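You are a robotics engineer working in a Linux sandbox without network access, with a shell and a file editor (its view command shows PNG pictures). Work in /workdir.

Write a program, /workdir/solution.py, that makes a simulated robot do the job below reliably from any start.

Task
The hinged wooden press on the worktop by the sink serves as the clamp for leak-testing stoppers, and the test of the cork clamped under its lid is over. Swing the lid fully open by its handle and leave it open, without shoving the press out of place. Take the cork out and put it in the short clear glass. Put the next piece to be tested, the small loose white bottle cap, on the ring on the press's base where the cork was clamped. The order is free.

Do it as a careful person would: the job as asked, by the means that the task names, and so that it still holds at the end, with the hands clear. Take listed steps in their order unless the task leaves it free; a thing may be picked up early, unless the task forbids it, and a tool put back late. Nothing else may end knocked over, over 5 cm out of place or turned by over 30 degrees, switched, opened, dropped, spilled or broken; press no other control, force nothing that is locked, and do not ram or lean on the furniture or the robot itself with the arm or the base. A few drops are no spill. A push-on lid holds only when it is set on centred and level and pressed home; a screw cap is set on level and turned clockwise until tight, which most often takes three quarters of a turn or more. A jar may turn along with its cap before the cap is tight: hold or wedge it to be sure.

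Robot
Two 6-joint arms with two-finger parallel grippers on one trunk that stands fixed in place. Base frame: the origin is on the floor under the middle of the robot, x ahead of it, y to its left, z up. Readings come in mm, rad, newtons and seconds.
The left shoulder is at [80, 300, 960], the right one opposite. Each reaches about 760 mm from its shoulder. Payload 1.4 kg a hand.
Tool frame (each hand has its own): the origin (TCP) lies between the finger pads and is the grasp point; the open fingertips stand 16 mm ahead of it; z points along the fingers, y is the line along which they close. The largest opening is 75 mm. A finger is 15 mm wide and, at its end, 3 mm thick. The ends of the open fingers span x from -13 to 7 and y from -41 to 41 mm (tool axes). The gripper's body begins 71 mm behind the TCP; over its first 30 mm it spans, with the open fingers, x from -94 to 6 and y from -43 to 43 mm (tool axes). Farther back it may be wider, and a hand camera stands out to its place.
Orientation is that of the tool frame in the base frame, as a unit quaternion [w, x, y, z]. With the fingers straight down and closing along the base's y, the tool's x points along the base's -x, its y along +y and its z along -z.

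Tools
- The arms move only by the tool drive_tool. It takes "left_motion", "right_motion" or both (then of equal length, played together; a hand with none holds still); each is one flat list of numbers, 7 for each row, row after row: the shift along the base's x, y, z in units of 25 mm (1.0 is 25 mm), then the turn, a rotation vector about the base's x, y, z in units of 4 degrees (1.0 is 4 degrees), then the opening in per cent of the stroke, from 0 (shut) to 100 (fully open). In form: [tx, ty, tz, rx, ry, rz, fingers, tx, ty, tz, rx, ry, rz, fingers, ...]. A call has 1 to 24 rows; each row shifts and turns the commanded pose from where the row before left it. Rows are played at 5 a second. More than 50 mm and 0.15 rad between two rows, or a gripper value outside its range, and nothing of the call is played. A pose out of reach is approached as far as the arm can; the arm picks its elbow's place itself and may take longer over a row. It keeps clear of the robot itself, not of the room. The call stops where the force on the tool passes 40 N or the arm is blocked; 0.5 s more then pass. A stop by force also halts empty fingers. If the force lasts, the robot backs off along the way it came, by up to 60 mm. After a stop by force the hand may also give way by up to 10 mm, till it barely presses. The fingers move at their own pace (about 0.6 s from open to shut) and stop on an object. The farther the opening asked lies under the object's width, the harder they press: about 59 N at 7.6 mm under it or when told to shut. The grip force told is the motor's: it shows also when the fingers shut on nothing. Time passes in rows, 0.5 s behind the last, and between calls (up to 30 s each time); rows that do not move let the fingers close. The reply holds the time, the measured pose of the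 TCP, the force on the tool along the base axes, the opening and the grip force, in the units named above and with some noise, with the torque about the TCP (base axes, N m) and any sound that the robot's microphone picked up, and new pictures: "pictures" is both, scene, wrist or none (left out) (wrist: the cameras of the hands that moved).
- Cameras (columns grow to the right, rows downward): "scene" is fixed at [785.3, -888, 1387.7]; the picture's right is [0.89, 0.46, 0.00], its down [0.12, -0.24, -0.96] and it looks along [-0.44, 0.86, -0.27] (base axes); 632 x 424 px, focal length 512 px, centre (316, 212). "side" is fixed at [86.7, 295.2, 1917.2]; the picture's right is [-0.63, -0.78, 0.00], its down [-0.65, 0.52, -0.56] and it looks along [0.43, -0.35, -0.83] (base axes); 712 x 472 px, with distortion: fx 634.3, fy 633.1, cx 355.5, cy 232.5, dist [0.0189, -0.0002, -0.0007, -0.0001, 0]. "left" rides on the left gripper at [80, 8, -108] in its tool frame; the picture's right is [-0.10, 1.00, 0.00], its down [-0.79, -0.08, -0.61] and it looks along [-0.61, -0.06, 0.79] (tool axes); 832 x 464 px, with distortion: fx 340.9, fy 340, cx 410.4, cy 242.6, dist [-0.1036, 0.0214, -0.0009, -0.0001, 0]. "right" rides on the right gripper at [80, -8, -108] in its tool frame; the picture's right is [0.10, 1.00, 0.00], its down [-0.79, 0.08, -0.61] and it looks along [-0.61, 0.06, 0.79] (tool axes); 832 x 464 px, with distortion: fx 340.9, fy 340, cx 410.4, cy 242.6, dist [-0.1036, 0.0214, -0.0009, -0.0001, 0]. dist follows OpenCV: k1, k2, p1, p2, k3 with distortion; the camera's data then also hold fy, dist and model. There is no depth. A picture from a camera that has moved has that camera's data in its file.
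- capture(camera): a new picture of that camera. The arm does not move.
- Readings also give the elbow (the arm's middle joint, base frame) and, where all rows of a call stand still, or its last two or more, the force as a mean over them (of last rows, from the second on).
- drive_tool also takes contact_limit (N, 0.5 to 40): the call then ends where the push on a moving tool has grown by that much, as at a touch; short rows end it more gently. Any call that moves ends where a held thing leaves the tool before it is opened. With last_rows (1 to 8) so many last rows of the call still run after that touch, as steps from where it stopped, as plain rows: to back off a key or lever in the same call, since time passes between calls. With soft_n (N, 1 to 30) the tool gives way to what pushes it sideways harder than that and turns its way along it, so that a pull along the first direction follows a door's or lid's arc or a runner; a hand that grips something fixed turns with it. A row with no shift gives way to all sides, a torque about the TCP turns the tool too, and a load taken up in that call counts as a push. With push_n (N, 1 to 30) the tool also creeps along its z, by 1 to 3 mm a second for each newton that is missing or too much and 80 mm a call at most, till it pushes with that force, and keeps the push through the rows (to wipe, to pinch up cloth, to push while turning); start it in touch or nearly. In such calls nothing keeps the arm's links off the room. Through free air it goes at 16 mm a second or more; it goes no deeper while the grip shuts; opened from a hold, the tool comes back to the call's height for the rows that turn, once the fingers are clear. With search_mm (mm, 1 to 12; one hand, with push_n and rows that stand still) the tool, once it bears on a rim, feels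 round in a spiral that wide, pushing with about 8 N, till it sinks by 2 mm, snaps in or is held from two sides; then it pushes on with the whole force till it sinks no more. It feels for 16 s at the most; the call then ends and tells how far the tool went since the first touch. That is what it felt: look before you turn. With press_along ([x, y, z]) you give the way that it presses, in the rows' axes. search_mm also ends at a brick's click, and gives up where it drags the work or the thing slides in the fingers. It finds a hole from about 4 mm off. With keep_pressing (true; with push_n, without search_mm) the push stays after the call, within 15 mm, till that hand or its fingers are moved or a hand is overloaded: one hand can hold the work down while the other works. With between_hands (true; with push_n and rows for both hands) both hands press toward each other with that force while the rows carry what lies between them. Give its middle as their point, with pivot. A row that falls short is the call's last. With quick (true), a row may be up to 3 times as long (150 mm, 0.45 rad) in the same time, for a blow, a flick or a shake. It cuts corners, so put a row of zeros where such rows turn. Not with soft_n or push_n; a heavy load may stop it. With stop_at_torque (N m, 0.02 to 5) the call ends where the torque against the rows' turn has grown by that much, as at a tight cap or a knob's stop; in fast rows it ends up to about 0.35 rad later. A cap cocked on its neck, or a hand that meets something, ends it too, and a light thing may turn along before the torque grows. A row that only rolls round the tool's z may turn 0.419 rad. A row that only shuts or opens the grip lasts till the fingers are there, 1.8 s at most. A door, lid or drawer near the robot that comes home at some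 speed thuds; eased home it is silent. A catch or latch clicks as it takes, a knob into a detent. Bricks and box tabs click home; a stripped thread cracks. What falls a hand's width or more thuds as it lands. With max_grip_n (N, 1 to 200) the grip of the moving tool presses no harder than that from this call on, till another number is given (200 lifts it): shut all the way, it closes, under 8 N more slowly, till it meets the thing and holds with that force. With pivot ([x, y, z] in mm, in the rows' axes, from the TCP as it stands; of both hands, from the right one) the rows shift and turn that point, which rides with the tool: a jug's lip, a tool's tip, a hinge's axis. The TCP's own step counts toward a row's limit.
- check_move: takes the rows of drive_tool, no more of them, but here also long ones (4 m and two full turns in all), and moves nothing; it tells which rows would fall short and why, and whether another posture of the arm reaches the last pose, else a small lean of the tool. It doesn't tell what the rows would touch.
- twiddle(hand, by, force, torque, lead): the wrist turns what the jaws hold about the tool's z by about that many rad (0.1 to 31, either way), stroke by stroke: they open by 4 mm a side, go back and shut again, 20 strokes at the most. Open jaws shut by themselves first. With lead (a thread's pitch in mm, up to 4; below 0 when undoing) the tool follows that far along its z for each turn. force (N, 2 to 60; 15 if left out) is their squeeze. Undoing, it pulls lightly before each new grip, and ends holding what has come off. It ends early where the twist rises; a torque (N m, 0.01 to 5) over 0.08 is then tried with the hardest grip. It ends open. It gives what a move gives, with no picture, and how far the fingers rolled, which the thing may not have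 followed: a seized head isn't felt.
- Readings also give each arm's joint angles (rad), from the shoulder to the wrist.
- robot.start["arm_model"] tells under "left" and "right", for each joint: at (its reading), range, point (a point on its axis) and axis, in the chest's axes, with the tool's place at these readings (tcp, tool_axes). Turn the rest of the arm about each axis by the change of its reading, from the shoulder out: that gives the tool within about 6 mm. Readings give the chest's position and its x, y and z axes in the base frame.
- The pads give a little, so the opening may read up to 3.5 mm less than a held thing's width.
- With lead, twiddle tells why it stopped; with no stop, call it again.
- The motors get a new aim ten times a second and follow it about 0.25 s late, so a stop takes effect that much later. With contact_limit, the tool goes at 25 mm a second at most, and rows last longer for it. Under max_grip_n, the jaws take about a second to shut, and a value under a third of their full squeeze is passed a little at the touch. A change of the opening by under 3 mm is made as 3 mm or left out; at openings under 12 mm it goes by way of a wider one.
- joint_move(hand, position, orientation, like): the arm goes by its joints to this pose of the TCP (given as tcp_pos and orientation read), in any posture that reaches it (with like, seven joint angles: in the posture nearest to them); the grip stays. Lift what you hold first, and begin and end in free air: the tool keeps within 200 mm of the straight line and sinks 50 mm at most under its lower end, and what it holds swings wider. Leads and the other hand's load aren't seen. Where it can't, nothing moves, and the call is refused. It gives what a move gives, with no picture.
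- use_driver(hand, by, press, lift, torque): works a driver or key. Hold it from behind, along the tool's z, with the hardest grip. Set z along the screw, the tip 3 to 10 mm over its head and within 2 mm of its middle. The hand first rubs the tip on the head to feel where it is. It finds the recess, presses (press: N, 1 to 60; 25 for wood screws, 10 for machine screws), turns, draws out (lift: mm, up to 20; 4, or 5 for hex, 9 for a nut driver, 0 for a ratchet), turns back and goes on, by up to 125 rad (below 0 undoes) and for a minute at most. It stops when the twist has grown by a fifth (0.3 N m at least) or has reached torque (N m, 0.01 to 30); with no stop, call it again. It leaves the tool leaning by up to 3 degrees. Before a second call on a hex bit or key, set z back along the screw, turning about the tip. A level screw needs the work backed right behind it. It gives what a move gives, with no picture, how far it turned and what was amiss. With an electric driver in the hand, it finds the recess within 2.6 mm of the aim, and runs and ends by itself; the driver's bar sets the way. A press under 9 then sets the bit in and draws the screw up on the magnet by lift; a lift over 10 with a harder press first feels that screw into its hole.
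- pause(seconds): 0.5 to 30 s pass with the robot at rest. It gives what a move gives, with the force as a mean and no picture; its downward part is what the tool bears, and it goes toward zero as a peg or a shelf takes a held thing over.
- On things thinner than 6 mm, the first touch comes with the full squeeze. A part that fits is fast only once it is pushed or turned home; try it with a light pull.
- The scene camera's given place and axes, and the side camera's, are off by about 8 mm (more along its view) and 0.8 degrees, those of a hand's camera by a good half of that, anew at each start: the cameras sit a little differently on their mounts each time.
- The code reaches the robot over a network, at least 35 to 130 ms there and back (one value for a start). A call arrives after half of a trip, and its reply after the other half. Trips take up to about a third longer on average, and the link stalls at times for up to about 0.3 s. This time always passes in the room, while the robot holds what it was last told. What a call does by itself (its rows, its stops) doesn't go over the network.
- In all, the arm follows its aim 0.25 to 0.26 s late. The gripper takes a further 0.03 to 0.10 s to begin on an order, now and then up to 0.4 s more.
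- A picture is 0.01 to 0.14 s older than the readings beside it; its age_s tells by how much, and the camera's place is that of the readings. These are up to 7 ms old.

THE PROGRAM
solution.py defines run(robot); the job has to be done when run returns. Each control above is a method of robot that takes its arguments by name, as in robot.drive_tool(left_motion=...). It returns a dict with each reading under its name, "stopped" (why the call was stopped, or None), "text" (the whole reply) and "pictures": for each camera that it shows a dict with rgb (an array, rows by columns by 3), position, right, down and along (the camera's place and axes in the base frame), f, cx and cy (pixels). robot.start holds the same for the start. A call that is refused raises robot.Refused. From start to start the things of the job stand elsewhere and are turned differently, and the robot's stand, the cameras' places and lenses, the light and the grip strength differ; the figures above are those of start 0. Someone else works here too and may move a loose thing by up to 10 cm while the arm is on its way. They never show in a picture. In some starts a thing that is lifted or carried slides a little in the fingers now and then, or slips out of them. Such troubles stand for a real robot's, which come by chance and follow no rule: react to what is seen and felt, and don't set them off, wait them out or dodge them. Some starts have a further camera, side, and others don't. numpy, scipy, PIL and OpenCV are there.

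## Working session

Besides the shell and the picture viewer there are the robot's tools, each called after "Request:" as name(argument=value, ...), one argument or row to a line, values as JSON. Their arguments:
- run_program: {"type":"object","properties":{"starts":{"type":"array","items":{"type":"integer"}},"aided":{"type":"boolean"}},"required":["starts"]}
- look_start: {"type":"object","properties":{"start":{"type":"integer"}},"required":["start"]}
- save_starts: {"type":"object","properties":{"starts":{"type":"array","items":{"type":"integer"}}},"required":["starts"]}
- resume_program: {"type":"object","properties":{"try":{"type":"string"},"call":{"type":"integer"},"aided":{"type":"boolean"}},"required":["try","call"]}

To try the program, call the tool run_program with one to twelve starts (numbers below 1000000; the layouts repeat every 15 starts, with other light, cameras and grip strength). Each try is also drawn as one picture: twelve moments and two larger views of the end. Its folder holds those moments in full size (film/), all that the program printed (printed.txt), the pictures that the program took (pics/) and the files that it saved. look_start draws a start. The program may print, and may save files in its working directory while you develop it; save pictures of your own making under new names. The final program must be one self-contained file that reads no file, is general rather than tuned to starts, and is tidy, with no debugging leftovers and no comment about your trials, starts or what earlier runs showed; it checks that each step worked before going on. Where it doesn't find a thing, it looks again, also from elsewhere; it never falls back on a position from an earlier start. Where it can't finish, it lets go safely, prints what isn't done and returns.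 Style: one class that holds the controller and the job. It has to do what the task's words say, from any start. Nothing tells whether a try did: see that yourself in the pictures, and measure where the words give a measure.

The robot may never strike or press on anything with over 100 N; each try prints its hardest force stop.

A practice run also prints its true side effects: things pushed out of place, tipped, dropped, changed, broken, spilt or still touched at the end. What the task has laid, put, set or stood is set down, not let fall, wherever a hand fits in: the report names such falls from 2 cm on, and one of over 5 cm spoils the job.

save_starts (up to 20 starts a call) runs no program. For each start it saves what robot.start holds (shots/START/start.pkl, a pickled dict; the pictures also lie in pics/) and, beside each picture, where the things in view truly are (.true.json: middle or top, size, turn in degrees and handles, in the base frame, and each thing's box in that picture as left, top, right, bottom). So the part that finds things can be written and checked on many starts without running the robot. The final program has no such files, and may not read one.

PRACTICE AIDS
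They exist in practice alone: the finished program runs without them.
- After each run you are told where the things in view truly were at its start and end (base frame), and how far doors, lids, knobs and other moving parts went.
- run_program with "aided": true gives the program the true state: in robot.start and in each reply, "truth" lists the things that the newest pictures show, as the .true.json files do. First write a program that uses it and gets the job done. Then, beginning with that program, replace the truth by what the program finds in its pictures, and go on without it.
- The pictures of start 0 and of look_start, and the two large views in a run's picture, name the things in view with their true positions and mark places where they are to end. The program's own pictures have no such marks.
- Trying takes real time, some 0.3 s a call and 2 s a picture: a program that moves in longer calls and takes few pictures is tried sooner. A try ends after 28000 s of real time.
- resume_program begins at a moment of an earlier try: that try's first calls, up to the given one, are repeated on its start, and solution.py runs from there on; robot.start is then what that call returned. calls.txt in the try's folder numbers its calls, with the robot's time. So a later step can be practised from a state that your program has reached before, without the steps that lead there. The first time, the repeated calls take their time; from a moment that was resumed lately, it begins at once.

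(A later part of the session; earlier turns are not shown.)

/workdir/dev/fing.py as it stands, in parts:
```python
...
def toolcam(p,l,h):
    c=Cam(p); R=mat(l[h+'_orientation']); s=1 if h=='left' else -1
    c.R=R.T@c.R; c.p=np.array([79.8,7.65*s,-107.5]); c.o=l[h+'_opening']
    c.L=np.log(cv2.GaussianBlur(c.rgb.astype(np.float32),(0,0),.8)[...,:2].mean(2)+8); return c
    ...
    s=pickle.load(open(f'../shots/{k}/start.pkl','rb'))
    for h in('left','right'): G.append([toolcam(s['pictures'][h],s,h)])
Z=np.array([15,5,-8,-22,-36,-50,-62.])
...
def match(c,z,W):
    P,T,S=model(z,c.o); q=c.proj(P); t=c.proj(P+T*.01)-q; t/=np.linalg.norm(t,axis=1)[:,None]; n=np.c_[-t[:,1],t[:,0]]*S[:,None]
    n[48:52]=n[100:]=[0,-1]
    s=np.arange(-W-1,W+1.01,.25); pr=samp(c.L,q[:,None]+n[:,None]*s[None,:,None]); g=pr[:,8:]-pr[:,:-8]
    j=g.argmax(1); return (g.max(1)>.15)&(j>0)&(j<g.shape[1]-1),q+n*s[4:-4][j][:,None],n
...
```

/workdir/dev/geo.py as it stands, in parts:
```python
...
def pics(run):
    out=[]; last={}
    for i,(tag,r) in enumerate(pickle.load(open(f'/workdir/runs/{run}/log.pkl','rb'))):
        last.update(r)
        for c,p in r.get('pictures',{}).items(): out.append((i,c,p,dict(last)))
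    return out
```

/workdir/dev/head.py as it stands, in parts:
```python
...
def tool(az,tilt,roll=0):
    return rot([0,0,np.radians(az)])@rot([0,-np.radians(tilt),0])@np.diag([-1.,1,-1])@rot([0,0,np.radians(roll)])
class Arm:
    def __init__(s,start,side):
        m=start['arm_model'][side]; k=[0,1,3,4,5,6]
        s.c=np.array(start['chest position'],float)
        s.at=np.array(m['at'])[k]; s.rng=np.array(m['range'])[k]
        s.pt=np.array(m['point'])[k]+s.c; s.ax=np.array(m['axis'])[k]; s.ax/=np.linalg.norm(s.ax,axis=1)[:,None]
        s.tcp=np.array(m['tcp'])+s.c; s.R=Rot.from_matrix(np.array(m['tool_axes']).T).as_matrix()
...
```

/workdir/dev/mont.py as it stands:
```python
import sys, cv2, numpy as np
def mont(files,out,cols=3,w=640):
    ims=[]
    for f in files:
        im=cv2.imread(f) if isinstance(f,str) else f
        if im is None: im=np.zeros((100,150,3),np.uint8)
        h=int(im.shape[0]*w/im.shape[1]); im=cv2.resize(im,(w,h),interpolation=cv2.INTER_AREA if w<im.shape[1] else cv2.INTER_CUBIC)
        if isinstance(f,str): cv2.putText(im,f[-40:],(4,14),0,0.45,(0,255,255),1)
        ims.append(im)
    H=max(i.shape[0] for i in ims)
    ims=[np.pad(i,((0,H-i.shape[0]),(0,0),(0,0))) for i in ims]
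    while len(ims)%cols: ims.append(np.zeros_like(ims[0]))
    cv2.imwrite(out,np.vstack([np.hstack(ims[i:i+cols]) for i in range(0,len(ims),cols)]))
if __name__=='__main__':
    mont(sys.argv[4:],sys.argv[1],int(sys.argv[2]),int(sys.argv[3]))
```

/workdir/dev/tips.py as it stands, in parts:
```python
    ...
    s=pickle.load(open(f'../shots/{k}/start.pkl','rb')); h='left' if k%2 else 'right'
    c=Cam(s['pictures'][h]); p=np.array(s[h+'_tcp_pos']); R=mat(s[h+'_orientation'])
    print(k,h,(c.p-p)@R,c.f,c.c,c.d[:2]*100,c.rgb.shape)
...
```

```bash
mkdir -p /workdir/src; cd /workdir/src; cat > a_geometry.py <<'E'
"""Swing the press open, move its cork into the glass and set the white cap on the ring.

Things are found by laying their outlines over the pictures. Lengths are in mm, angles in
degrees, and poses are 4 x 4 matrices in the robot's base frame.
"""
import copy
import itertools
from collections import namedtuple

import cv2
import numpy as np
from scipy.spatial.transform import Rotation

X, Y, Z = np.eye(3)
HANDS = ("left", "right")
WORKTOP = 920.0

# The press's frame lies on the worktop under the middle of the hinge, x towards the handle.
# The lid's frame lies in the hinge. A box is (low corner, high corner, radius of its edges).
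BOARD = ((14, -60, 0), (282, 60, 28), 3)
CHEEKS = (((-16, 61, 0), (26, 69, 52), 2), ((-16, -69, 0), (26, -61, 52), 2))
LID = ((2, -60, 1), (170, 60, 21), 3)
HANDLE = ((167, -15, 3), (287, 15, 21), 4.5)
HINGE = np.array([0.0, 0.0, 36.0])
RING, RING_RADIUS = np.array([92.0, 0.0, 28.0]), 35.0
LID_ON_CORK, LID_OPEN = 14.5, 112.0

# Round things have their frame in the middle, z along the axis.
Round = namedtuple("Round", "name foot_radius top_radius height")
CORK = Round("cork", 12.0, 10.0, 30.0)
CAP = Round("cap", 16.0, 16.0, 16.0)
GLASS = Round("glass", 31.0, 34.5, 75.0)

# The two edges of a finger that its camera sees: tool x, y outward from the pad, tool z.
FINGER_FRONT = np.array([(5.5, 0, 16), (5.5, 2.9, 15.8), (5.2, 4.7, 5), (4.8, 7.5, -8),
                         (5.5, 11.8, -22), (5.2, 18.5, -36), (6.5, 22.1, -50)])
FINGER_BACK = np.array([(-8.9, 0.6, 15), (-17, 0.5, 5), (-27.9, 1, -8), (-41.7, 2, -22),
                        (-52.9, 2.5, -36)])

# What an outline looks like: any step, wood against something else, a thin line, a dark inside.
STEP, WOOD, LINE, DARK = range(4)
Outline = namedtuple("Outline", "points tangents outward kinds")


def unit(v):
    return v / np.maximum(np.linalg.norm(v, axis=-1, keepdims=True), 1e-9)


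def turn(degrees):
    """The matrix of a rotation vector, or a stack of them."""
    return Rotation.from_rotvec(degrees, degrees=True).as_matrix()


def turn_between(start, end):
    """The rotation vector that takes one set of axes to another."""
    return Rotation.from_matrix(end @ np.swapaxes(start, -1, -2)).as_rotvec(degrees=True)


def pose(axes=np.eye(3), place=(0, 0, 0)):
    matrix = np.eye(4)
    matrix[:3, :3], matrix[:3, 3] = axes, place
    return matrix


def shifted(frame, by):
    return pose(frame[:3, :3], frame[:3, 3] + by)


def to_world(frame, points):
    return points @ frame[:3, :3].T + frame[:3, 3]


def to_frame(frame, points):
    return (points - frame[:3, 3]) @ frame[:3, :3]


def grid(*axes):
    return np.array(list(itertools.product(*axes)), float)


def lid_frame(angle):
    return pose(turn(-Y * angle), HINGE)


def press_boxes(angle):
    """The press's parts, each as (its frame in the press's, box)."""
    return ([(pose(), box) for box in (BOARD, *CHEEKS)]
            + [(lid_frame(angle), box) for box in (LID, HANDLE)])


def box_distance(frame, box, points):
    low, high = np.array(box[0]), np.array(box[1])
    beyond = np.abs(to_frame(frame, points) - (low + high) / 2) - (high - low) / 2
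    return np.linalg.norm(np.maximum(beyond, 0), axis=-1) + np.minimum(beyond.max(-1), 0)


def ray_span(frame, box, eye, points):
    """Where the rays from the eye enter a box, with 1 at the points; infinite for a miss."""
    eye = to_frame(frame, eye)
    rays = to_frame(frame, points) - eye + 1e-9
    low, high = (np.array(box[0]) + 0.5 - eye) / rays, (np.array(box[1]) - 0.5 - eye) / rays
    enter, leave = np.minimum(low, high).max(-1), np.maximum(low, high).min(-1)
    return np.where(leave > np.maximum(enter, 0), enter, np.inf)


def join(outlines):
    return Outline(*(np.concatenate(field) for field in zip(*outlines)))


def select(outline, which):
    return Outline(*(field[which] for field in outline))


def segment(start, end, outward, kind, spacing):
    count = max(2, round(np.linalg.norm(end - start) / spacing))
    shares = (np.arange(count)[:, None] + 0.5) / count
    return Outline(start + (end - start) * shares, np.tile(unit(end - start), (count, 1)),
                   np.tile(outward, (count, 1)), np.full(count, kind))


def circle(centre, radius, kind, count):
    angles = np.arange(count) * 2 * np.pi / count
    outward = np.c_[np.cos(angles), np.sin(angles), np.zeros(count)]
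    return Outline(centre + radius * outward, np.cross(Z, outward), outward, np.full(count, kind))


def box_outline(frame, box, eye):
    """The edges of a rounded box that face the eye."""
    radius, axes = box[2], frame[:3, :3].T
    core = np.array([np.add(box[0], radius), np.subtract(box[1], radius)], float)
    pieces = []
    for along, first, second in itertools.product(range(3), (0, 1), (0, 1)):
        a, b = (along + 1) % 3, (along + 2) % 3
        ends = core.copy()
        ends[:, a], ends[:, b] = core[first, a], core[second, b]
        ends = to_world(frame, ends)
        faces = np.array([axes[a] * (2 * first - 1), axes[b] * (2 * second - 1)])
        seen = np.sum(faces @ (eye - ends[0]) > radius)
        if not seen:
            continue
        outward = unit(faces.sum(0))
        if seen == 1:
            grazing = unit(np.cross(axes[along], eye - ends[0]))
            outward = grazing * np.sign(grazing @ outward)
        pieces.append(segment(*(ends + radius * outward), outward, WOOD if seen == 1 else STEP, 7))
    return join(pieces)


def press_outline(angle, eye):
    boxes = press_boxes(angle)
    parts = [box_outline(frame, box, eye) for frame, box in boxes]
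    parts.append(circle(RING, RING_RADIUS, LINE, 40))
    owner = np.concatenate([np.full(len(part.kinds), i) for i, part in enumerate(parts)])
    outline = join(parts)
    spans = np.array([np.where(owner == i, np.inf, ray_span(frame, box, eye, outline.points))
                      for i, (frame, box) in enumerate(boxes)]).min(0)
    outline.kinds[(outline.kinds == WOOD) & np.isfinite(spans)] = STEP
    return select(outline, spans > 1)


def round_outline(thing, eye):
    """What the eye sees of a round thing; of the clear glass that is its rim."""
    top = Z * thing.height / 2
    if thing is GLASS:
        return circle(top, thing.top_radius, LINE, 48)
    pieces = []
    for centre, radius in ((top, thing.top_radius), (-top, thing.foot_radius)):
        rim = circle(centre, radius, STEP, 32)
        wall_seen = np.sum(rim.outward * (eye - rim.points), 1) > 0
        pieces.append(select(rim, wall_seen | ((eye - centre) @ centre > 0)))
    reach = max(np.hypot(*eye[:2]), 1e-6)
    spread = np.degrees(np.arccos(min(thing.foot_radius / reach, 1)))
    for side in (-1, 1):
        outward = turn(Z * side * spread) @ unit(eye * (1, 1, 0))
        pieces.append(segment(outward * thing.foot_radius - top, outward * thing.top_radius + top,
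                              outward, STEP, 2.5))
    return join(pieces)


def finger_outline(opening):
    pieces = []
    for side in (-1, 1):
        for edge, outward in ((FINGER_FRONT, (0, side, 0.5)), (FINGER_BACK, (0, -side, 0))):
            line = (edge + Y * opening / 2) * (1, side, 1)
            pieces += [segment(a, b, np.array(outward, float), DARK, 1 if a[2] == 16 else 3)
                       for a, b in zip(line, line[1:])]
    return join(pieces)


E
cat > b_view.py <<'E'
Match = namedtuple("Match", "frame view score seen")


class View:
    """A picture with its camera. A hand's view also knows the tool's pose and opening."""

    def __init__(self, picture, tool=None, opening=0.0):
        axes = np.c_[picture["right"], picture["down"], picture["along"]]
        self.camera = pose(Rotation.from_matrix(axes).as_matrix(), picture["position"])
        self.focal = np.array([picture["f"], picture.get("fy", picture["f"])])
        self.centre = np.array([picture["cx"], picture["cy"]])
        self.lens = np.array(picture.get("dist", np.zeros(5)), float)
        self.tool, self.opening = tool, opening
        self.rgb = np.asarray(picture["rgb"], np.float32)
        self.free = np.zeros(self.rgb.shape[:2], np.float32)
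        self.free[3:-3, 3:-3] = 1
        self.fine, self.coarse = self.layers(0.8), self.layers(1.8)

    @property
    def eye(self):
        return self.camera[:3, 3]

    @property
    def pivot(self):
        """The point about which the camera's pose is uncertain."""
        return self.eye if self.tool is None else self.tool[:3, 3]

    def layers(self, blur):
        """Brightness, redness, yellowness and the brightness round about."""
        red, green, blue = cv2.split(cv2.GaussianBlur(self.rgb, (0, 0), blur) + 12)
        light = 0.35 * red + 0.5 * green + 0.15 * blue
        return cv2.merge([light, np.log(red / green), np.log(green / blue),
                          cv2.GaussianBlur(light, (0, 0), 5)])

    def mask_fingers(self):
        corners = np.vstack([FINGER_FRONT, FINGER_BACK, [(7, 25, -62), (7, 20, -80), (-60, 0, -80)]])
        covers = [(corners + Y * self.opening / 2) * (1, side, 1) for side in (-1, 1)]
        covers.append(grid((-60, 7), (-45, 45), (-56, -80)))
        for cover in covers:
            hull = cv2.convexHull(self.project(to_world(self.tool, cover)).astype(np.int32))
            cv2.fillConvexPoly(self.free, hull, 0)
            cv2.polylines(self.free, [hull], True, 0, 7)

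    def project(self, points):
        local = to_frame(self.camera, points)
        depth = np.maximum(local[..., 2], 1e-3)
        x, y = np.clip(local[..., 0] / depth, -3, 3), np.clip(local[..., 1] / depth, -3, 3)
        k1, k2, p1, p2, k3 = self.lens
        square = x * x + y * y
        gain = 1 + square * (k1 + square * (k2 + square * k3)) + 2 * p1 * y + 2 * p2 * x
        bent = np.stack([x * gain + p2 * square, y * gain + p1 * square], -1)
        return bent * self.focal + self.centre

    @staticmethod
    def sample(image, pixels):
        """The image's values at a two-dimensional array of pixels."""
        return cv2.remap(image, pixels.astype(np.float32), None, cv2.INTER_LINEAR,
                         borderMode=cv2.BORDER_REPLICATE)

    def trace(self, outline, frame):
        """An outline's pixels and its outward normals in the picture."""
        points = to_world(frame, outline.points)
        pixels = self.project(points)
        along, out = (self.project(points + 0.1 * way @ frame[:3, :3].T) - pixels
                      for way in (outline.tangents, outline.outward))
        normals = unit(along[:, ::-1] * (1, -1))
        return pixels, normals * np.where(np.sum(normals * out, 1) < 0, -1, 1)[:, None]

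    def strength(self, layers, pixels, normals, kinds, gap):
        """How strongly the picture shows edges of these kinds; 1 is a plain one."""
        inner, middle, outer = (self.sample(layers, pixels + k * gap * normals) for k in (-1, 0, 1))
        light, red, yellow, _ = np.moveaxis(inner - outer, -1, 0)
        light = light / middle[..., 3]
        step = np.sqrt(light ** 2 + 6 * red ** 2 + 2 * yellow ** 2)
        sides = (np.stack([inner[..., 0], outer[..., 0]]) - middle[..., 0]) / middle[..., 3]
        line = np.maximum(sides.min(0), -sides.max(0))
        by_kind = (step / 0.2, step * np.clip(red / 0.04, 0, 1) / 0.12, line / 0.1, -light / 0.25)
        return np.maximum(np.choose(kinds, by_kind), 0)

    def edges(self, pixels, normals, kinds, spread):
        """The likeliest edge near each pixel: its offset along the normal and its strength."""
        offsets = np.arange(-2.5 * spread - 1, 2.5 * spread + 1.1, 0.5)
        spots = pixels[:, None] + normals[:, None] * offsets[:, None]
        beside = normals[:, None, ::-1] * (1.5, -1.5)
        gap = np.where(kinds == LINE, 3.5, 1.5)[:, None, None]
        found = np.mean([self.strength(self.fine, spots + k * beside, normals[:, None],
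                                       kinds[:, None], gap) for k in (-1, 0, 1)], 0)
        before, here, after = found[:, :-2], found[:, 1:-1], found[:, 2:]
        peaks = np.where((here >= before) & (here > after), here, 0)
        best = np.argmax(np.tanh(peaks / 2) * np.exp(-(offsets[1:-1] / spread) ** 2 / 2), 1)
        rows = np.arange(len(best))
        bend = np.minimum(before + after - 2 * here, -1e-6)[rows, best]
        nudge = np.clip((before - after)[rows, best] / bend, -1, 1) / 4
        return offsets[1:-1][best] + nudge, peaks[rows, best]

    def varied(self, frame, change):
        """This view turned about its pivot, and the frame shifted and turned about the vertical."""
        view, swing = copy.copy(self), turn(change[:3])
        view.camera = pose(swing, self.pivot - swing @ self.pivot) @ self.camera
        return view, pose(turn(Z * change[6]) @ frame[:3, :3], frame[:3, 3] + change[3:6])

    def visible(self, shape, frame):
        """The part of a shape's outline that lies in the open picture, and its share."""
        outline = shape(to_frame(frame, self.eye))
        pixels = self.project(to_world(frame, outline.points))
        free = self.sample(self.free, pixels[None])[0] > 0.5
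        return select(outline, free), free.mean()

    def fit(self, shape, frame, doubt, change=np.zeros(7), spreads=(6, 4, 2.5, 1.5, 1, 1)):
        """Lay a shape (eye -> outline) on the picture's edges.

        doubt holds the standard deviations of the seven changes that varied() takes.
        """
        doubt = np.maximum(doubt, 1e-3)
        for spread in (*spreads, None):
            view, placed = self.varied(frame, change)
            outline, seen = view.visible(shape, placed)
            if len(outline.kinds) < 12:
                return Match(placed, view, 0.0, seen)
            pixels, normals = view.trace(outline, placed)
            offsets, strength = view.edges(pixels, normals, outline.kinds, spread or 1)
            trust = np.minimum(strength, 1) ** 2
            if spread is None:
                return Match(placed, view, np.mean(trust * np.exp(-(offsets / 1.5) ** 2)), seen)
            slopes = []
            for nudge in np.eye(7) * 0.01:
                other, moved = self.varied(frame, change + nudge)
                motion = other.project(to_world(moved, outline.points)) - pixels
                slopes.append(np.sum(motion * normals, 1) / 0.01)
            slopes, step = np.array(slopes), np.zeros(7)
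            for _ in range(4):
                misfit = (offsets - step @ slopes) / spread
                weighted = slopes * trust / (1 + misfit ** 2) ** 2 / (1.5 * spread) ** 2
                step = np.linalg.solve(weighted @ slopes.T + np.diag(doubt ** -2),
                                       weighted @ offsets - change / doubt ** 2)
            change = change + step

    def rate(self, outline, points, tangents, gap):
        """A rough score for each of many placings (first axis) of one outline."""
        pixels = self.project(points)
        along = unit(self.project(points + 0.1 * tangents) - pixels)
        free = self.sample(self.free, pixels)
        found = self.strength(self.coarse, pixels, along[..., ::-1] * (1, -1), outline.kinds, gap)
        return np.sum(np.tanh(found) * free, 1) / np.maximum(free.sum(1), 0.6 * free.shape[1])

    def settle(self, shape, frame, doubt, tries=4):
        """The best fit from the most promising of many changes within the doubt."""
        outline, seen = self.visible(shape, frame)
        if len(outline.kinds) < 12:
            return Match(frame, self, 0.0, seen)
        outline = select(outline, slice(None, None, 1 + len(outline.kinds) // 160))
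        _, normals = self.trace(outline, frame)
        points = to_world(frame, outline.points)
        draws = np.random.default_rng(0).normal(size=(2500, 7))
        changes = draws * doubt
        moved = (points - frame[:3, 3]) @ turn(changes[:, 6:] * -Z) + frame[:3, 3] + changes[:, None, 3:6]
        pixels = self.project((moved - self.pivot) @ turn(changes[:, :3]) + self.pivot)
        found = np.tanh(self.strength(self.coarse, pixels, normals, outline.kinds, 4) / 2)
        scores = np.mean(found * self.sample(self.free, pixels), 1) - 0.002 * np.sum(draws ** 2, 1)
        matches = []
        for _ in range(tries):
            best = np.argmax(scores)
            matches.append(self.fit(shape, frame, doubt, changes[best]))
            scores[np.linalg.norm(pixels - pixels[best], axis=-1).mean(1) < 6] = -np.inf
        return max(matches, key=lambda match: match.score)


E
cd /workdir/dev; cat > lib.py <<'E'
import sys, glob, pickle, json, time
src=''.join(open(f).read() for f in sorted(glob.glob('/workdir/src/*.py')))
exec(compile(src,'src','exec'))
from mont import mont
from functools import partial
np.set_printoptions(precision=1,suppress=True,linewidth=170)
def qmat(q): return Rotation.from_quat([*q[1:],q[0]]).as_matrix()
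def pics(run):
    out=[]; last={}
    for i,(tag,r) in enumerate(pickle.load(open(f'/workdir/runs/{run}/log.pkl','rb'))):
        last.update(r)
        for c,p in r.get('pictures',{}).items(): out.append((i,c,p,dict(last)))
    return out
def mk(c,p,l,fix=None):
    if c not in HANDS: return View(p)
    v=View(p,pose(qmat(l[c+'_orientation']),l[c+'_tcp_pos']),l[c+'_opening'])
    if fix is not None:
        v.camera=v.tool@fix[c]@np.linalg.inv(v.tool)@v.camera; v.mask_fingers()
    return v
def calib(v):
    m=v.settle(lambda e:finger_outline(v.opening),v.tool,np.array([.3,.3,.3,4,4,4,0]))
    return np.linalg.inv(m.frame)@m.view.camera@np.linalg.inv(v.camera)@v.tool,m
def draw(m,shape,gam=.7,im=None):
    v=m.view
    if im is None: im=np.ascontiguousarray((255*(v.rgb[...,::-1]/255)**gam).astype(np.uint8))
    o,_=v.visible(shape,m.frame)
    if len(o.kinds):
        q,n=v.trace(o,m.frame); off,st=v.edges(q,n,o.kinds,1); g=np.minimum(st,1)**2*np.exp(-(off/1.5)**2)
        for a,k in zip(q,g): cv2.circle(im,tuple(np.int32(a+.5)),1,(0,255,0) if k>.4 else (0,0,255),-1)
    return im
PT=pose(turn(Z*210),(677,56,920))
E
cat > t1.py <<'E'
from lib import *
A=pics('003_start4'); B=pics('004_start4')
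fix={}
for i,c,p,l in A[:12]:
    if c in HANDS:
        f,m=calib(mk(c,p,l)); print(i,c,round(m.score,2),f[:3,3],turn_between(np.eye(3),f[:3,:3])); 
        if i==0: fix[c]=f
ims=[]
for S,ang in((A[:12],14.5),([b for b in B if b[1] in HANDS and b[0]>0],112)):
  for i,c,p,l in S:
    v=mk(c,p,l,fix); t=time.time(); sh=partial(press_outline,ang)
    m=v.settle(sh,PT,np.array([2.5,2.5,2.5,10,10,4,0]) if c in HANDS else np.array([.6,.6,.6,10,10,8,3]))
    print(i,c,round(m.score,2),round(m.seen,2),m.frame[:3,3]-PT[:3,3],turn_between(v.camera[:3,:3],m.view.camera[:3,:3]),turn_between(PT[:3,:3],m.frame[:3,:3])[2].round(1),round(time.time()-t,2),l.get(c+'_tcp_pos'))
    if (ang,i) in((14.5,3),(14.5,14),(112,3),(112,7),(112,59),(112,57)): ims.append(draw(m,sh))
mont(ims,'m1.png',2,832)
E
python3 t1.py
```

```text
0 right 0.95 [ 2.7 -0.2  3.5] [-0.   0.   0.1]
0 left 0.86 [2.7 0.9 0.9] [-0.3 -0.   0.2]
3 right 0.59 [2.8 0.  3.2] [0. 0. 0.]
5 right 0.84 [ 2.7 -0.3  2.9] [-0.   0.1  0. ]
8 left 0.62 [2.5 0.9 0.4] [-0.2  0.   0.1]
10 left 0.61 [2.3 0.9 1.7] [-0.1  0.1  0.1]
12 left 0.52 [2.6 1.1 0.7] [-0.  0.  0.]
14 left 0.63 [2.3 1.8 0.6] [-0.1  0.   0.1]
17 left 0.65 [2.6 1.5 0.4] [-0.1  0.   0.1]
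0 scene 0.71 1.0 [2.3 4.8 5.2] [0.4 0.4 0.1] 0.2 0.26 None
0 right 0.6 0.61 [-0.6  5.4 -1.7] [1.  1.3 1.2] -0.0 0.25 [236.8, -463.5, 1034.7]
0 left 0.55 0.44 [-7.3 -0.8 -1. ] [ 0.2 -0.   2.2] 0.0 0.23 [305.7, 297.6, 1033.3]
0 side 0.81 1.0 [  2.3 -11.9  -2.5] [0.  0.2 0.1] -0.1 0.26 None
3 right 0.7 0.92 [ 2.2  1.5 -1.7] [-1.7  0.9  0.6] -0.0 0.23 [439.1, -139.4, 1122.1]
5 right 0.58 0.68 [-2.   2.2  4.6] [0.4 2.1 1.5] -0.0 0.24 [478.2, -249.5, 1024.0]
8 left 0.59 0.84 [ 5.2 -5.3  0.6] [-2.  -0.4  3.1] -0.0 0.24 [397.5, 251.2, 1119.1]
10 left 0.59 0.85 [ 4.2 -5.9  0.2] [-2.8  0.4  2.4] -0.0 0.23 [478.1, 110.8, 1150.6]
12 left 0.57 0.42 [ 3.4 -5.3  3.5] [-2.3  2.4  0.3] 0.0 0.21 [449.3, 1.6, 1095.0]
14 left 0.71 0.43 [ 3.1 -6.4  2.1] [-2.6  2.4  0.7] 0.0 0.17 [447.7, 1.7, 1033.4]
15 scene 0.73 1.0 [2.3 4.5 6.1] [0.5 0.4 0.1] -0.0 0.24 None
17 left 0.6 0.27 [ 3.2 -5.2  4.5] [-3.1  1.   1.5] -0.0 0.16 [499.9, -52.9, 1026.1]
3 left 0.54 0.74 [ 3.5 -5.   2.9] [-2.9  0.5  2.2] -0.0 0.23 [493.2, 65.9, 1089.2]
5 left 0.53 0.68 [ 0.6 -5.1  1.2] [-2.7  1.5  1. ] -0.0 0.23 [537.7, 42.5, 1032.3]
7 left 0.5 0.66 [ 0.6 -3.5  1.8] [-2.8  1.5  1.1] -0.0 0.22 [559.4, 31.6, 1009.3]
9 left 0.45 0.59 [ 2.6 -0.9  2.3] [-2.3  2.4  2.2] -0.0 0.21 [592.0, 13.3, 976.6]
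12 left 0.48 0.56 [-0.3 -1.8  3. ] [-2.3  2.5  2. ] -0.0 0.21 [593.0, 13.1, 973.5]
14 left 0.49 0.69 [ 7.2 -3.3 -0.7] [-2.4  1.7  1. ] -0.0 0.25 [592.5, 13.1, 1007.5]
17 left 0.64 0.72 [ 6.7 -1.9  0.1] [-1.6 -0.7  3.1] -0.0 0.23 [407.0, 269.4, 1085.0]
19 left 0.64 0.63 [ 2.7 -3.1  0.1] [-1.8 -0.4  2.5] -0.0 0.21 [422.4, 269.5, 1040.5]
21 left 0.58 0.54 [-2.2 -1.7 -2. ] [-1.2  0.3  2.2] -0.0 0.2 [422.9, 269.7, 994.5]
24 left 0.58 0.53 [-1.9 -0.8 -1. ] [-1.4  0.3  2.1] -0.0 0.2 [423.6, 269.5, 980.7]
27 left 0.58 0.52 [-4.5 -4.7 -1.9] [-1.6  0.4  1.1] 0.0 0.19 [425.8, 269.4, 972.4]
30 left 0.56 0.53 [-5.2 -4.4 -2. ] [-1.7  0.5  1.1] 0.0 0.2 [429.1, 268.4, 968.8]
33 left 0.55 0.53 [-5.6 -4.2 -2.3] [-1.7  0.4  0.8] 0.0 0.19 [430.8, 267.8, 967.7]
36 left 0.55 0.52 [-5.7 -4.6 -2.8] [-1.7  0.4  0.9] 0.0 0.19 [432.4, 268.2, 970.2]
38 left 0.59 0.64 [ 3.6 -4.2  0.6] [-2.  -0.5  2.7] -0.0 0.21 [422.3, 268.8, 1067.2]
41 right 0.64 0.6 [-1.2  3.6  0.7] [-0.4  2.1  1.4] -0.0 0.25 [477.8, -256.8, 1032.0]
43 right 0.57 0.72 [ 4.1  5.  -2. ] [-1.7  2.1  0.4] -0.0 0.23 [459.2, -256.7, 1001.5]
45 right 0.55 0.68 [2.8 5.3 0.6] [-1.1  2.   0.6] -0.0 0.26 [487.3, -253.8, 973.6]
47 right 0.53 0.59 [ 2.6  3.9 -0.5] [-2.2  1.6  0.5] -0.0 0.22 [514.3, -250.8, 940.5]
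50 right 0.56 0.61 [11.6 -4.5  5.1] [-1.7 -0.1 -1.6] 0.0 0.24 [519.5, -250.4, 939.6]
53 right 0.56 0.68 [14.1 -5.6  6.3] [-1.6 -0.3 -1.9] 0.0 0.23 [517.8, -250.3, 940.2]
55 right 0.58 0.88 [ 1.1  7.2 -0.3] [-1.2  2.4  1. ] -0.0 0.26 [498.6, -251.2, 1014.6]
57 right 0.65 0.62 [0.5 1.6 1.4] [-2.4  0.9  0.4] -0.0 0.19 [509.0, -40.6, 1063.5]
59 right 0.63 0.67 [3.7 3.6 3.4] [-2.6  1.2  0. ] -0.0 0.2 [551.1, -15.7, 1016.5]
61 right 0.55 0.61 [1.9 3.7 4.8] [-2.5  2.3  0.8] -0.0 0.19 [596.7, 11.2, 989.7]
63 right 0.55 0.62 [3.2 5.2 5.1] [-2.5  2.1  0.6] -0.0 0.24 [596.2, 11.0, 993.3]
66 right 0.58 0.49 [7.9 6.7 5.1] [-2.3  1.9  2.1] -0.0 0.2 [596.4, 10.7, 993.1]
68 right 0.62 0.69 [3.  3.3 3.3] [-2.3  0.8  0. ] -0.0 0.22 [535.9, -24.1, 1054.1]
```

View /workdir/dev/m1.png

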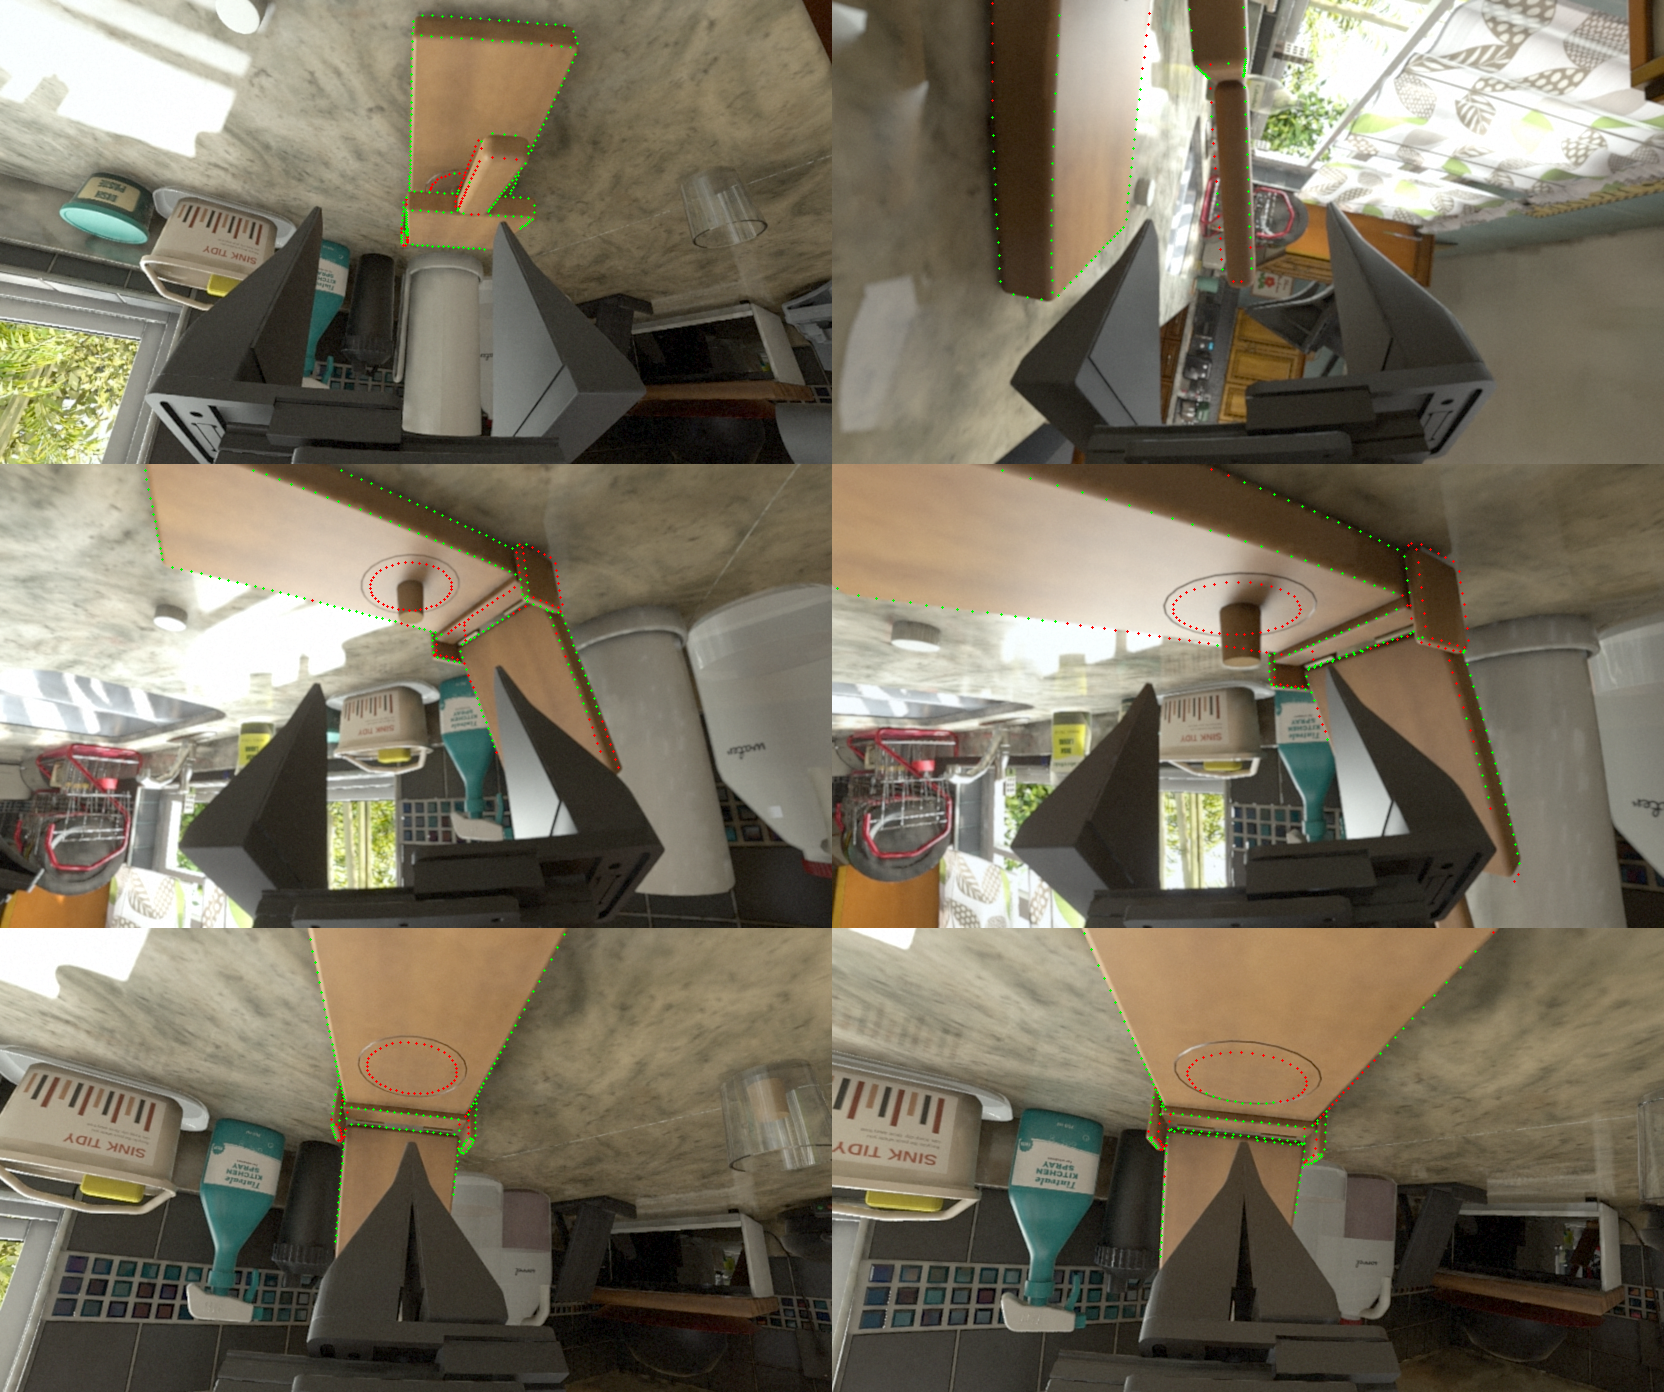

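```bash
cd /workdir; ls; ls src dev runs shots; cat src/a_geometry.py
```

```text
dev
dev_list.py
pics
runs
shots
solution.py
src
start0
dev:
fing.py
fit2.py
fitdims.py
geo.py
head.py
kin.py
lib.py
m1.png
m2.png
mont.py
sw.py
t1.py
tips.py

runs:
002_start0
003_start4
004_start4
005_start5

shots:
0
1
10
11
12
13
14
15
16
17
18
19
2
3
4
5
6
7
8
9

src:
a_geometry.py
b_view.py
"""Swing the press open, move its cork into the glass and set the white cap on the ring.

Things are found by laying their outlines over the pictures. Lengths are in mm, angles in
degrees, and poses are 4 x 4 matrices in the robot's base frame.
"""
import copy
import itertools
from collections import namedtuple

import cv2
import numpy as np
from scipy.spatial.transform import Rotation

X, Y, Z = np.eye(3)
HANDS = ("left", "right")
WORKTOP = 920.0

# The press's frame lies on the worktop under the middle of the hinge, x towards the handle.
# The lid's frame lies in the hinge. A box is (low corner, high corner, radius of its edges).
BOARD = ((14, -60, 0), (282, 60, 28), 3)
CHEEKS = (((-16, 61, 0), (26, 69, 52), 2), ((-16, -69, 0), (26, -61, 52), 2))
LID = ((2, -60, 1), (170, 60, 21), 3)
HANDLE = ((167, -15, 3), (287, 15, 21), 4.5)
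HINGE = np.array([0.0, 0.0, 36.0])
RING, RING_RADIUS = np.array([92.0, 0.0, 28.0]), 35.0
LID_ON_CORK, LID_OPEN = 14.5, 112.0

# Round things have their frame in the middle, z along the axis.
Round = namedtuple("Round", "name foot_radius top_radius height")
CORK = Round("cork", 12.0, 10.0, 30.0)
CAP = Round("cap", 16.0, 16.0, 16.0)
GLASS = Round("glass", 31.0, 34.5, 75.0)

# The two edges of a finger that its camera sees: tool x, y outward from the pad, tool z.
FINGER_FRONT = np.array([(5.5, 0, 16), (5.5, 2.9, 15.8), (5.2, 4.7, 5), (4.8, 7.5, -8),
                         (5.5, 11.8, -22), (5.2, 18.5, -36), (6.5, 22.1, -50)])
FINGER_BACK = np.array([(-8.9, 0.6, 15), (-17, 0.5, 5), (-27.9, 1, -8), (-41.7, 2, -22),
                        (-52.9, 2.5, -36)])

# What an outline looks like: any step, wood against something else, a thin line, a dark inside.
STEP, WOOD, LINE, DARK = range(4)
Outline = namedtuple("Outline", "points tangents outward kinds")


def unit(v):
    return v / np.maximum(np.linalg.norm(v, axis=-1, keepdims=True), 1e-9)


def turn(degrees):
    """The matrix of a rotation vector, or a stack of them."""
    return Rotation.from_rotvec(degrees, degrees=True).as_matrix()


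def turn_between(start, end):
    """The rotation vector that takes one set of axes to another."""
    return Rotation.from_matrix(end @ np.swapaxes(start, -1, -2)).as_rotvec(degrees=True)


def pose(axes=np.eye(3), place=(0, 0, 0)):
    matrix = np.eye(4)
    matrix[:3, :3], matrix[:3, 3] = axes, place
    return matrix


def shifted(frame, by):
    return pose(frame[:3, :3], frame[:3, 3] + by)


def to_world(frame, points):
    return points @ frame[:3, :3].T + frame[:3, 3]


def to_frame(frame, points):
    return (points - frame[:3, 3]) @ frame[:3, :3]


def grid(*axes):
    return np.array(list(itertools.product(*axes)), float)


def lid_frame(angle):
    return pose(turn(-Y * angle), HINGE)


def press_boxes(angle):
    """The press's parts, each as (its frame in the press's, box)."""
    return ([(pose(), box) for box in (BOARD, *CHEEKS)]
            + [(lid_frame(angle), box) for box in (LID, HANDLE)])


def box_distance(frame, box, points):
    low, high = np.array(box[0]), np.array(box[1])
    beyond = np.abs(to_frame(frame, points) - (low + high) / 2) - (high - low) / 2
    return np.linalg.norm(np.maximum(beyond, 0), axis=-1) + np.minimum(beyond.max(-1), 0)


def ray_span(frame, box, eye, points):
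    """Where the rays from the eye enter a box, with 1 at the points; infinite for a miss."""
    eye = to_frame(frame, eye)
    rays = to_frame(frame, points) - eye + 1e-9
    low, high = (np.array(box[0]) + 0.5 - eye) / rays, (np.array(box[1]) - 0.5 - eye) / rays
    enter, leave = np.minimum(low, high).max(-1), np.maximum(low, high).min(-1)
    return np.where(leave > np.maximum(enter, 0), enter, np.inf)


def join(outlines):
    return Outline(*(np.concatenate(field) for field in zip(*outlines)))


def select(outline, which):
    return Outline(*(field[which] for field in outline))


def segment(start, end, outward, kind, spacing):
    count = max(2, round(np.linalg.norm(end - start) / spacing))
    shares = (np.arange(count)[:, None] + 0.5) / count
    return Outline(start + (end - start) * shares, np.tile(unit(end - start), (count, 1)),
                   np.tile(outward, (count, 1)), np.full(count, kind))


def circle(centre, radius, kind, count):
    angles = np.arange(count) * 2 * np.pi / count
    outward = np.c_[np.cos(angles), np.sin(angles), np.zeros(count)]
    return Outline(centre + radius * outward, np.cross(Z, outward), outward, np.full(count, kind))


def box_outline(frame, box, eye):
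    """The edges of a rounded box that face the eye."""
    radius, axes = box[2], frame[:3, :3].T
    core = np.array([np.add(box[0], radius), np.subtract(box[1], radius)], float)
    pieces = []
    for along, first, second in itertools.product(range(3), (0, 1), (0, 1)):
        a, b = (along + 1) % 3, (along + 2) % 3
        ends = core.copy()
        ends[:, a], ends[:, b] = core[first, a], core[second, b]
        ends = to_world(frame, ends)
        faces = np.array([axes[a] * (2 * first - 1), axes[b] * (2 * second - 1)])
        seen = np.sum(faces @ (eye - ends[0]) > radius)
        if not seen:
            continue
        outward = unit(faces.sum(0))
        if seen == 1:
            grazing = unit(np.cross(axes[along], eye - ends[0]))
            outward = grazing * np.sign(grazing @ outward)
        pieces.append(segment(*(ends + radius * outward), outward, WOOD if seen == 1 else STEP, 7))
    return join(pieces)


def press_outline(angle, eye):
    boxes = press_boxes(angle)
    parts = [box_outline(frame, box, eye) for frame, box in boxes]
    parts.append(circle(RING, RING_RADIUS, LINE, 40))
    owner = np.concatenate([np.full(len(part.kinds), i) for i, part in enumerate(parts)])
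    outline = join(parts)
    spans = np.array([np.where(owner == i, np.inf, ray_span(frame, box, eye, outline.points))
                      for i, (frame, box) in enumerate(boxes)]).min(0)
    outline.kinds[(outline.kinds == WOOD) & np.isfinite(spans)] = STEP
    return select(outline, spans > 1)


def round_outline(thing, eye):
    """What the eye sees of a round thing; of the clear glass that is its rim."""
    top = Z * thing.height / 2
    if thing is GLASS:
        return circle(top, thing.top_radius, LINE, 48)
    pieces = []
    for centre, radius in ((top, thing.top_radius), (-top, thing.foot_radius)):
        rim = circle(centre, radius, STEP, 32)
        wall_seen = np.sum(rim.outward * (eye - rim.points), 1) > 0
        pieces.append(select(rim, wall_seen | ((eye - centre) @ centre > 0)))
    reach = max(np.hypot(*eye[:2]), 1e-6)
    spread = np.degrees(np.arccos(min(thing.foot_radius / reach, 1)))
    for side in (-1, 1):
        outward = turn(Z * side * spread) @ unit(eye * (1, 1, 0))
        pieces.append(segment(outward * thing.foot_radius - top, outward * thing.top_radius + top,
                              outward, STEP, 2.5))
    return join(pieces)


def finger_outline(opening):
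    pieces = []
    for side in (-1, 1):
        for edge, outward in ((FINGER_FRONT, (0, side, 0.5)), (FINGER_BACK, (0, -side, 0))):
            line = (edge + Y * opening / 2) * (1, side, 1)
            pieces += [segment(a, b, np.array(outward, float), DARK, 1 if a[2] == 16 else 3)
                       for a, b in zip(line, line[1:])]
    return join(pieces)
```

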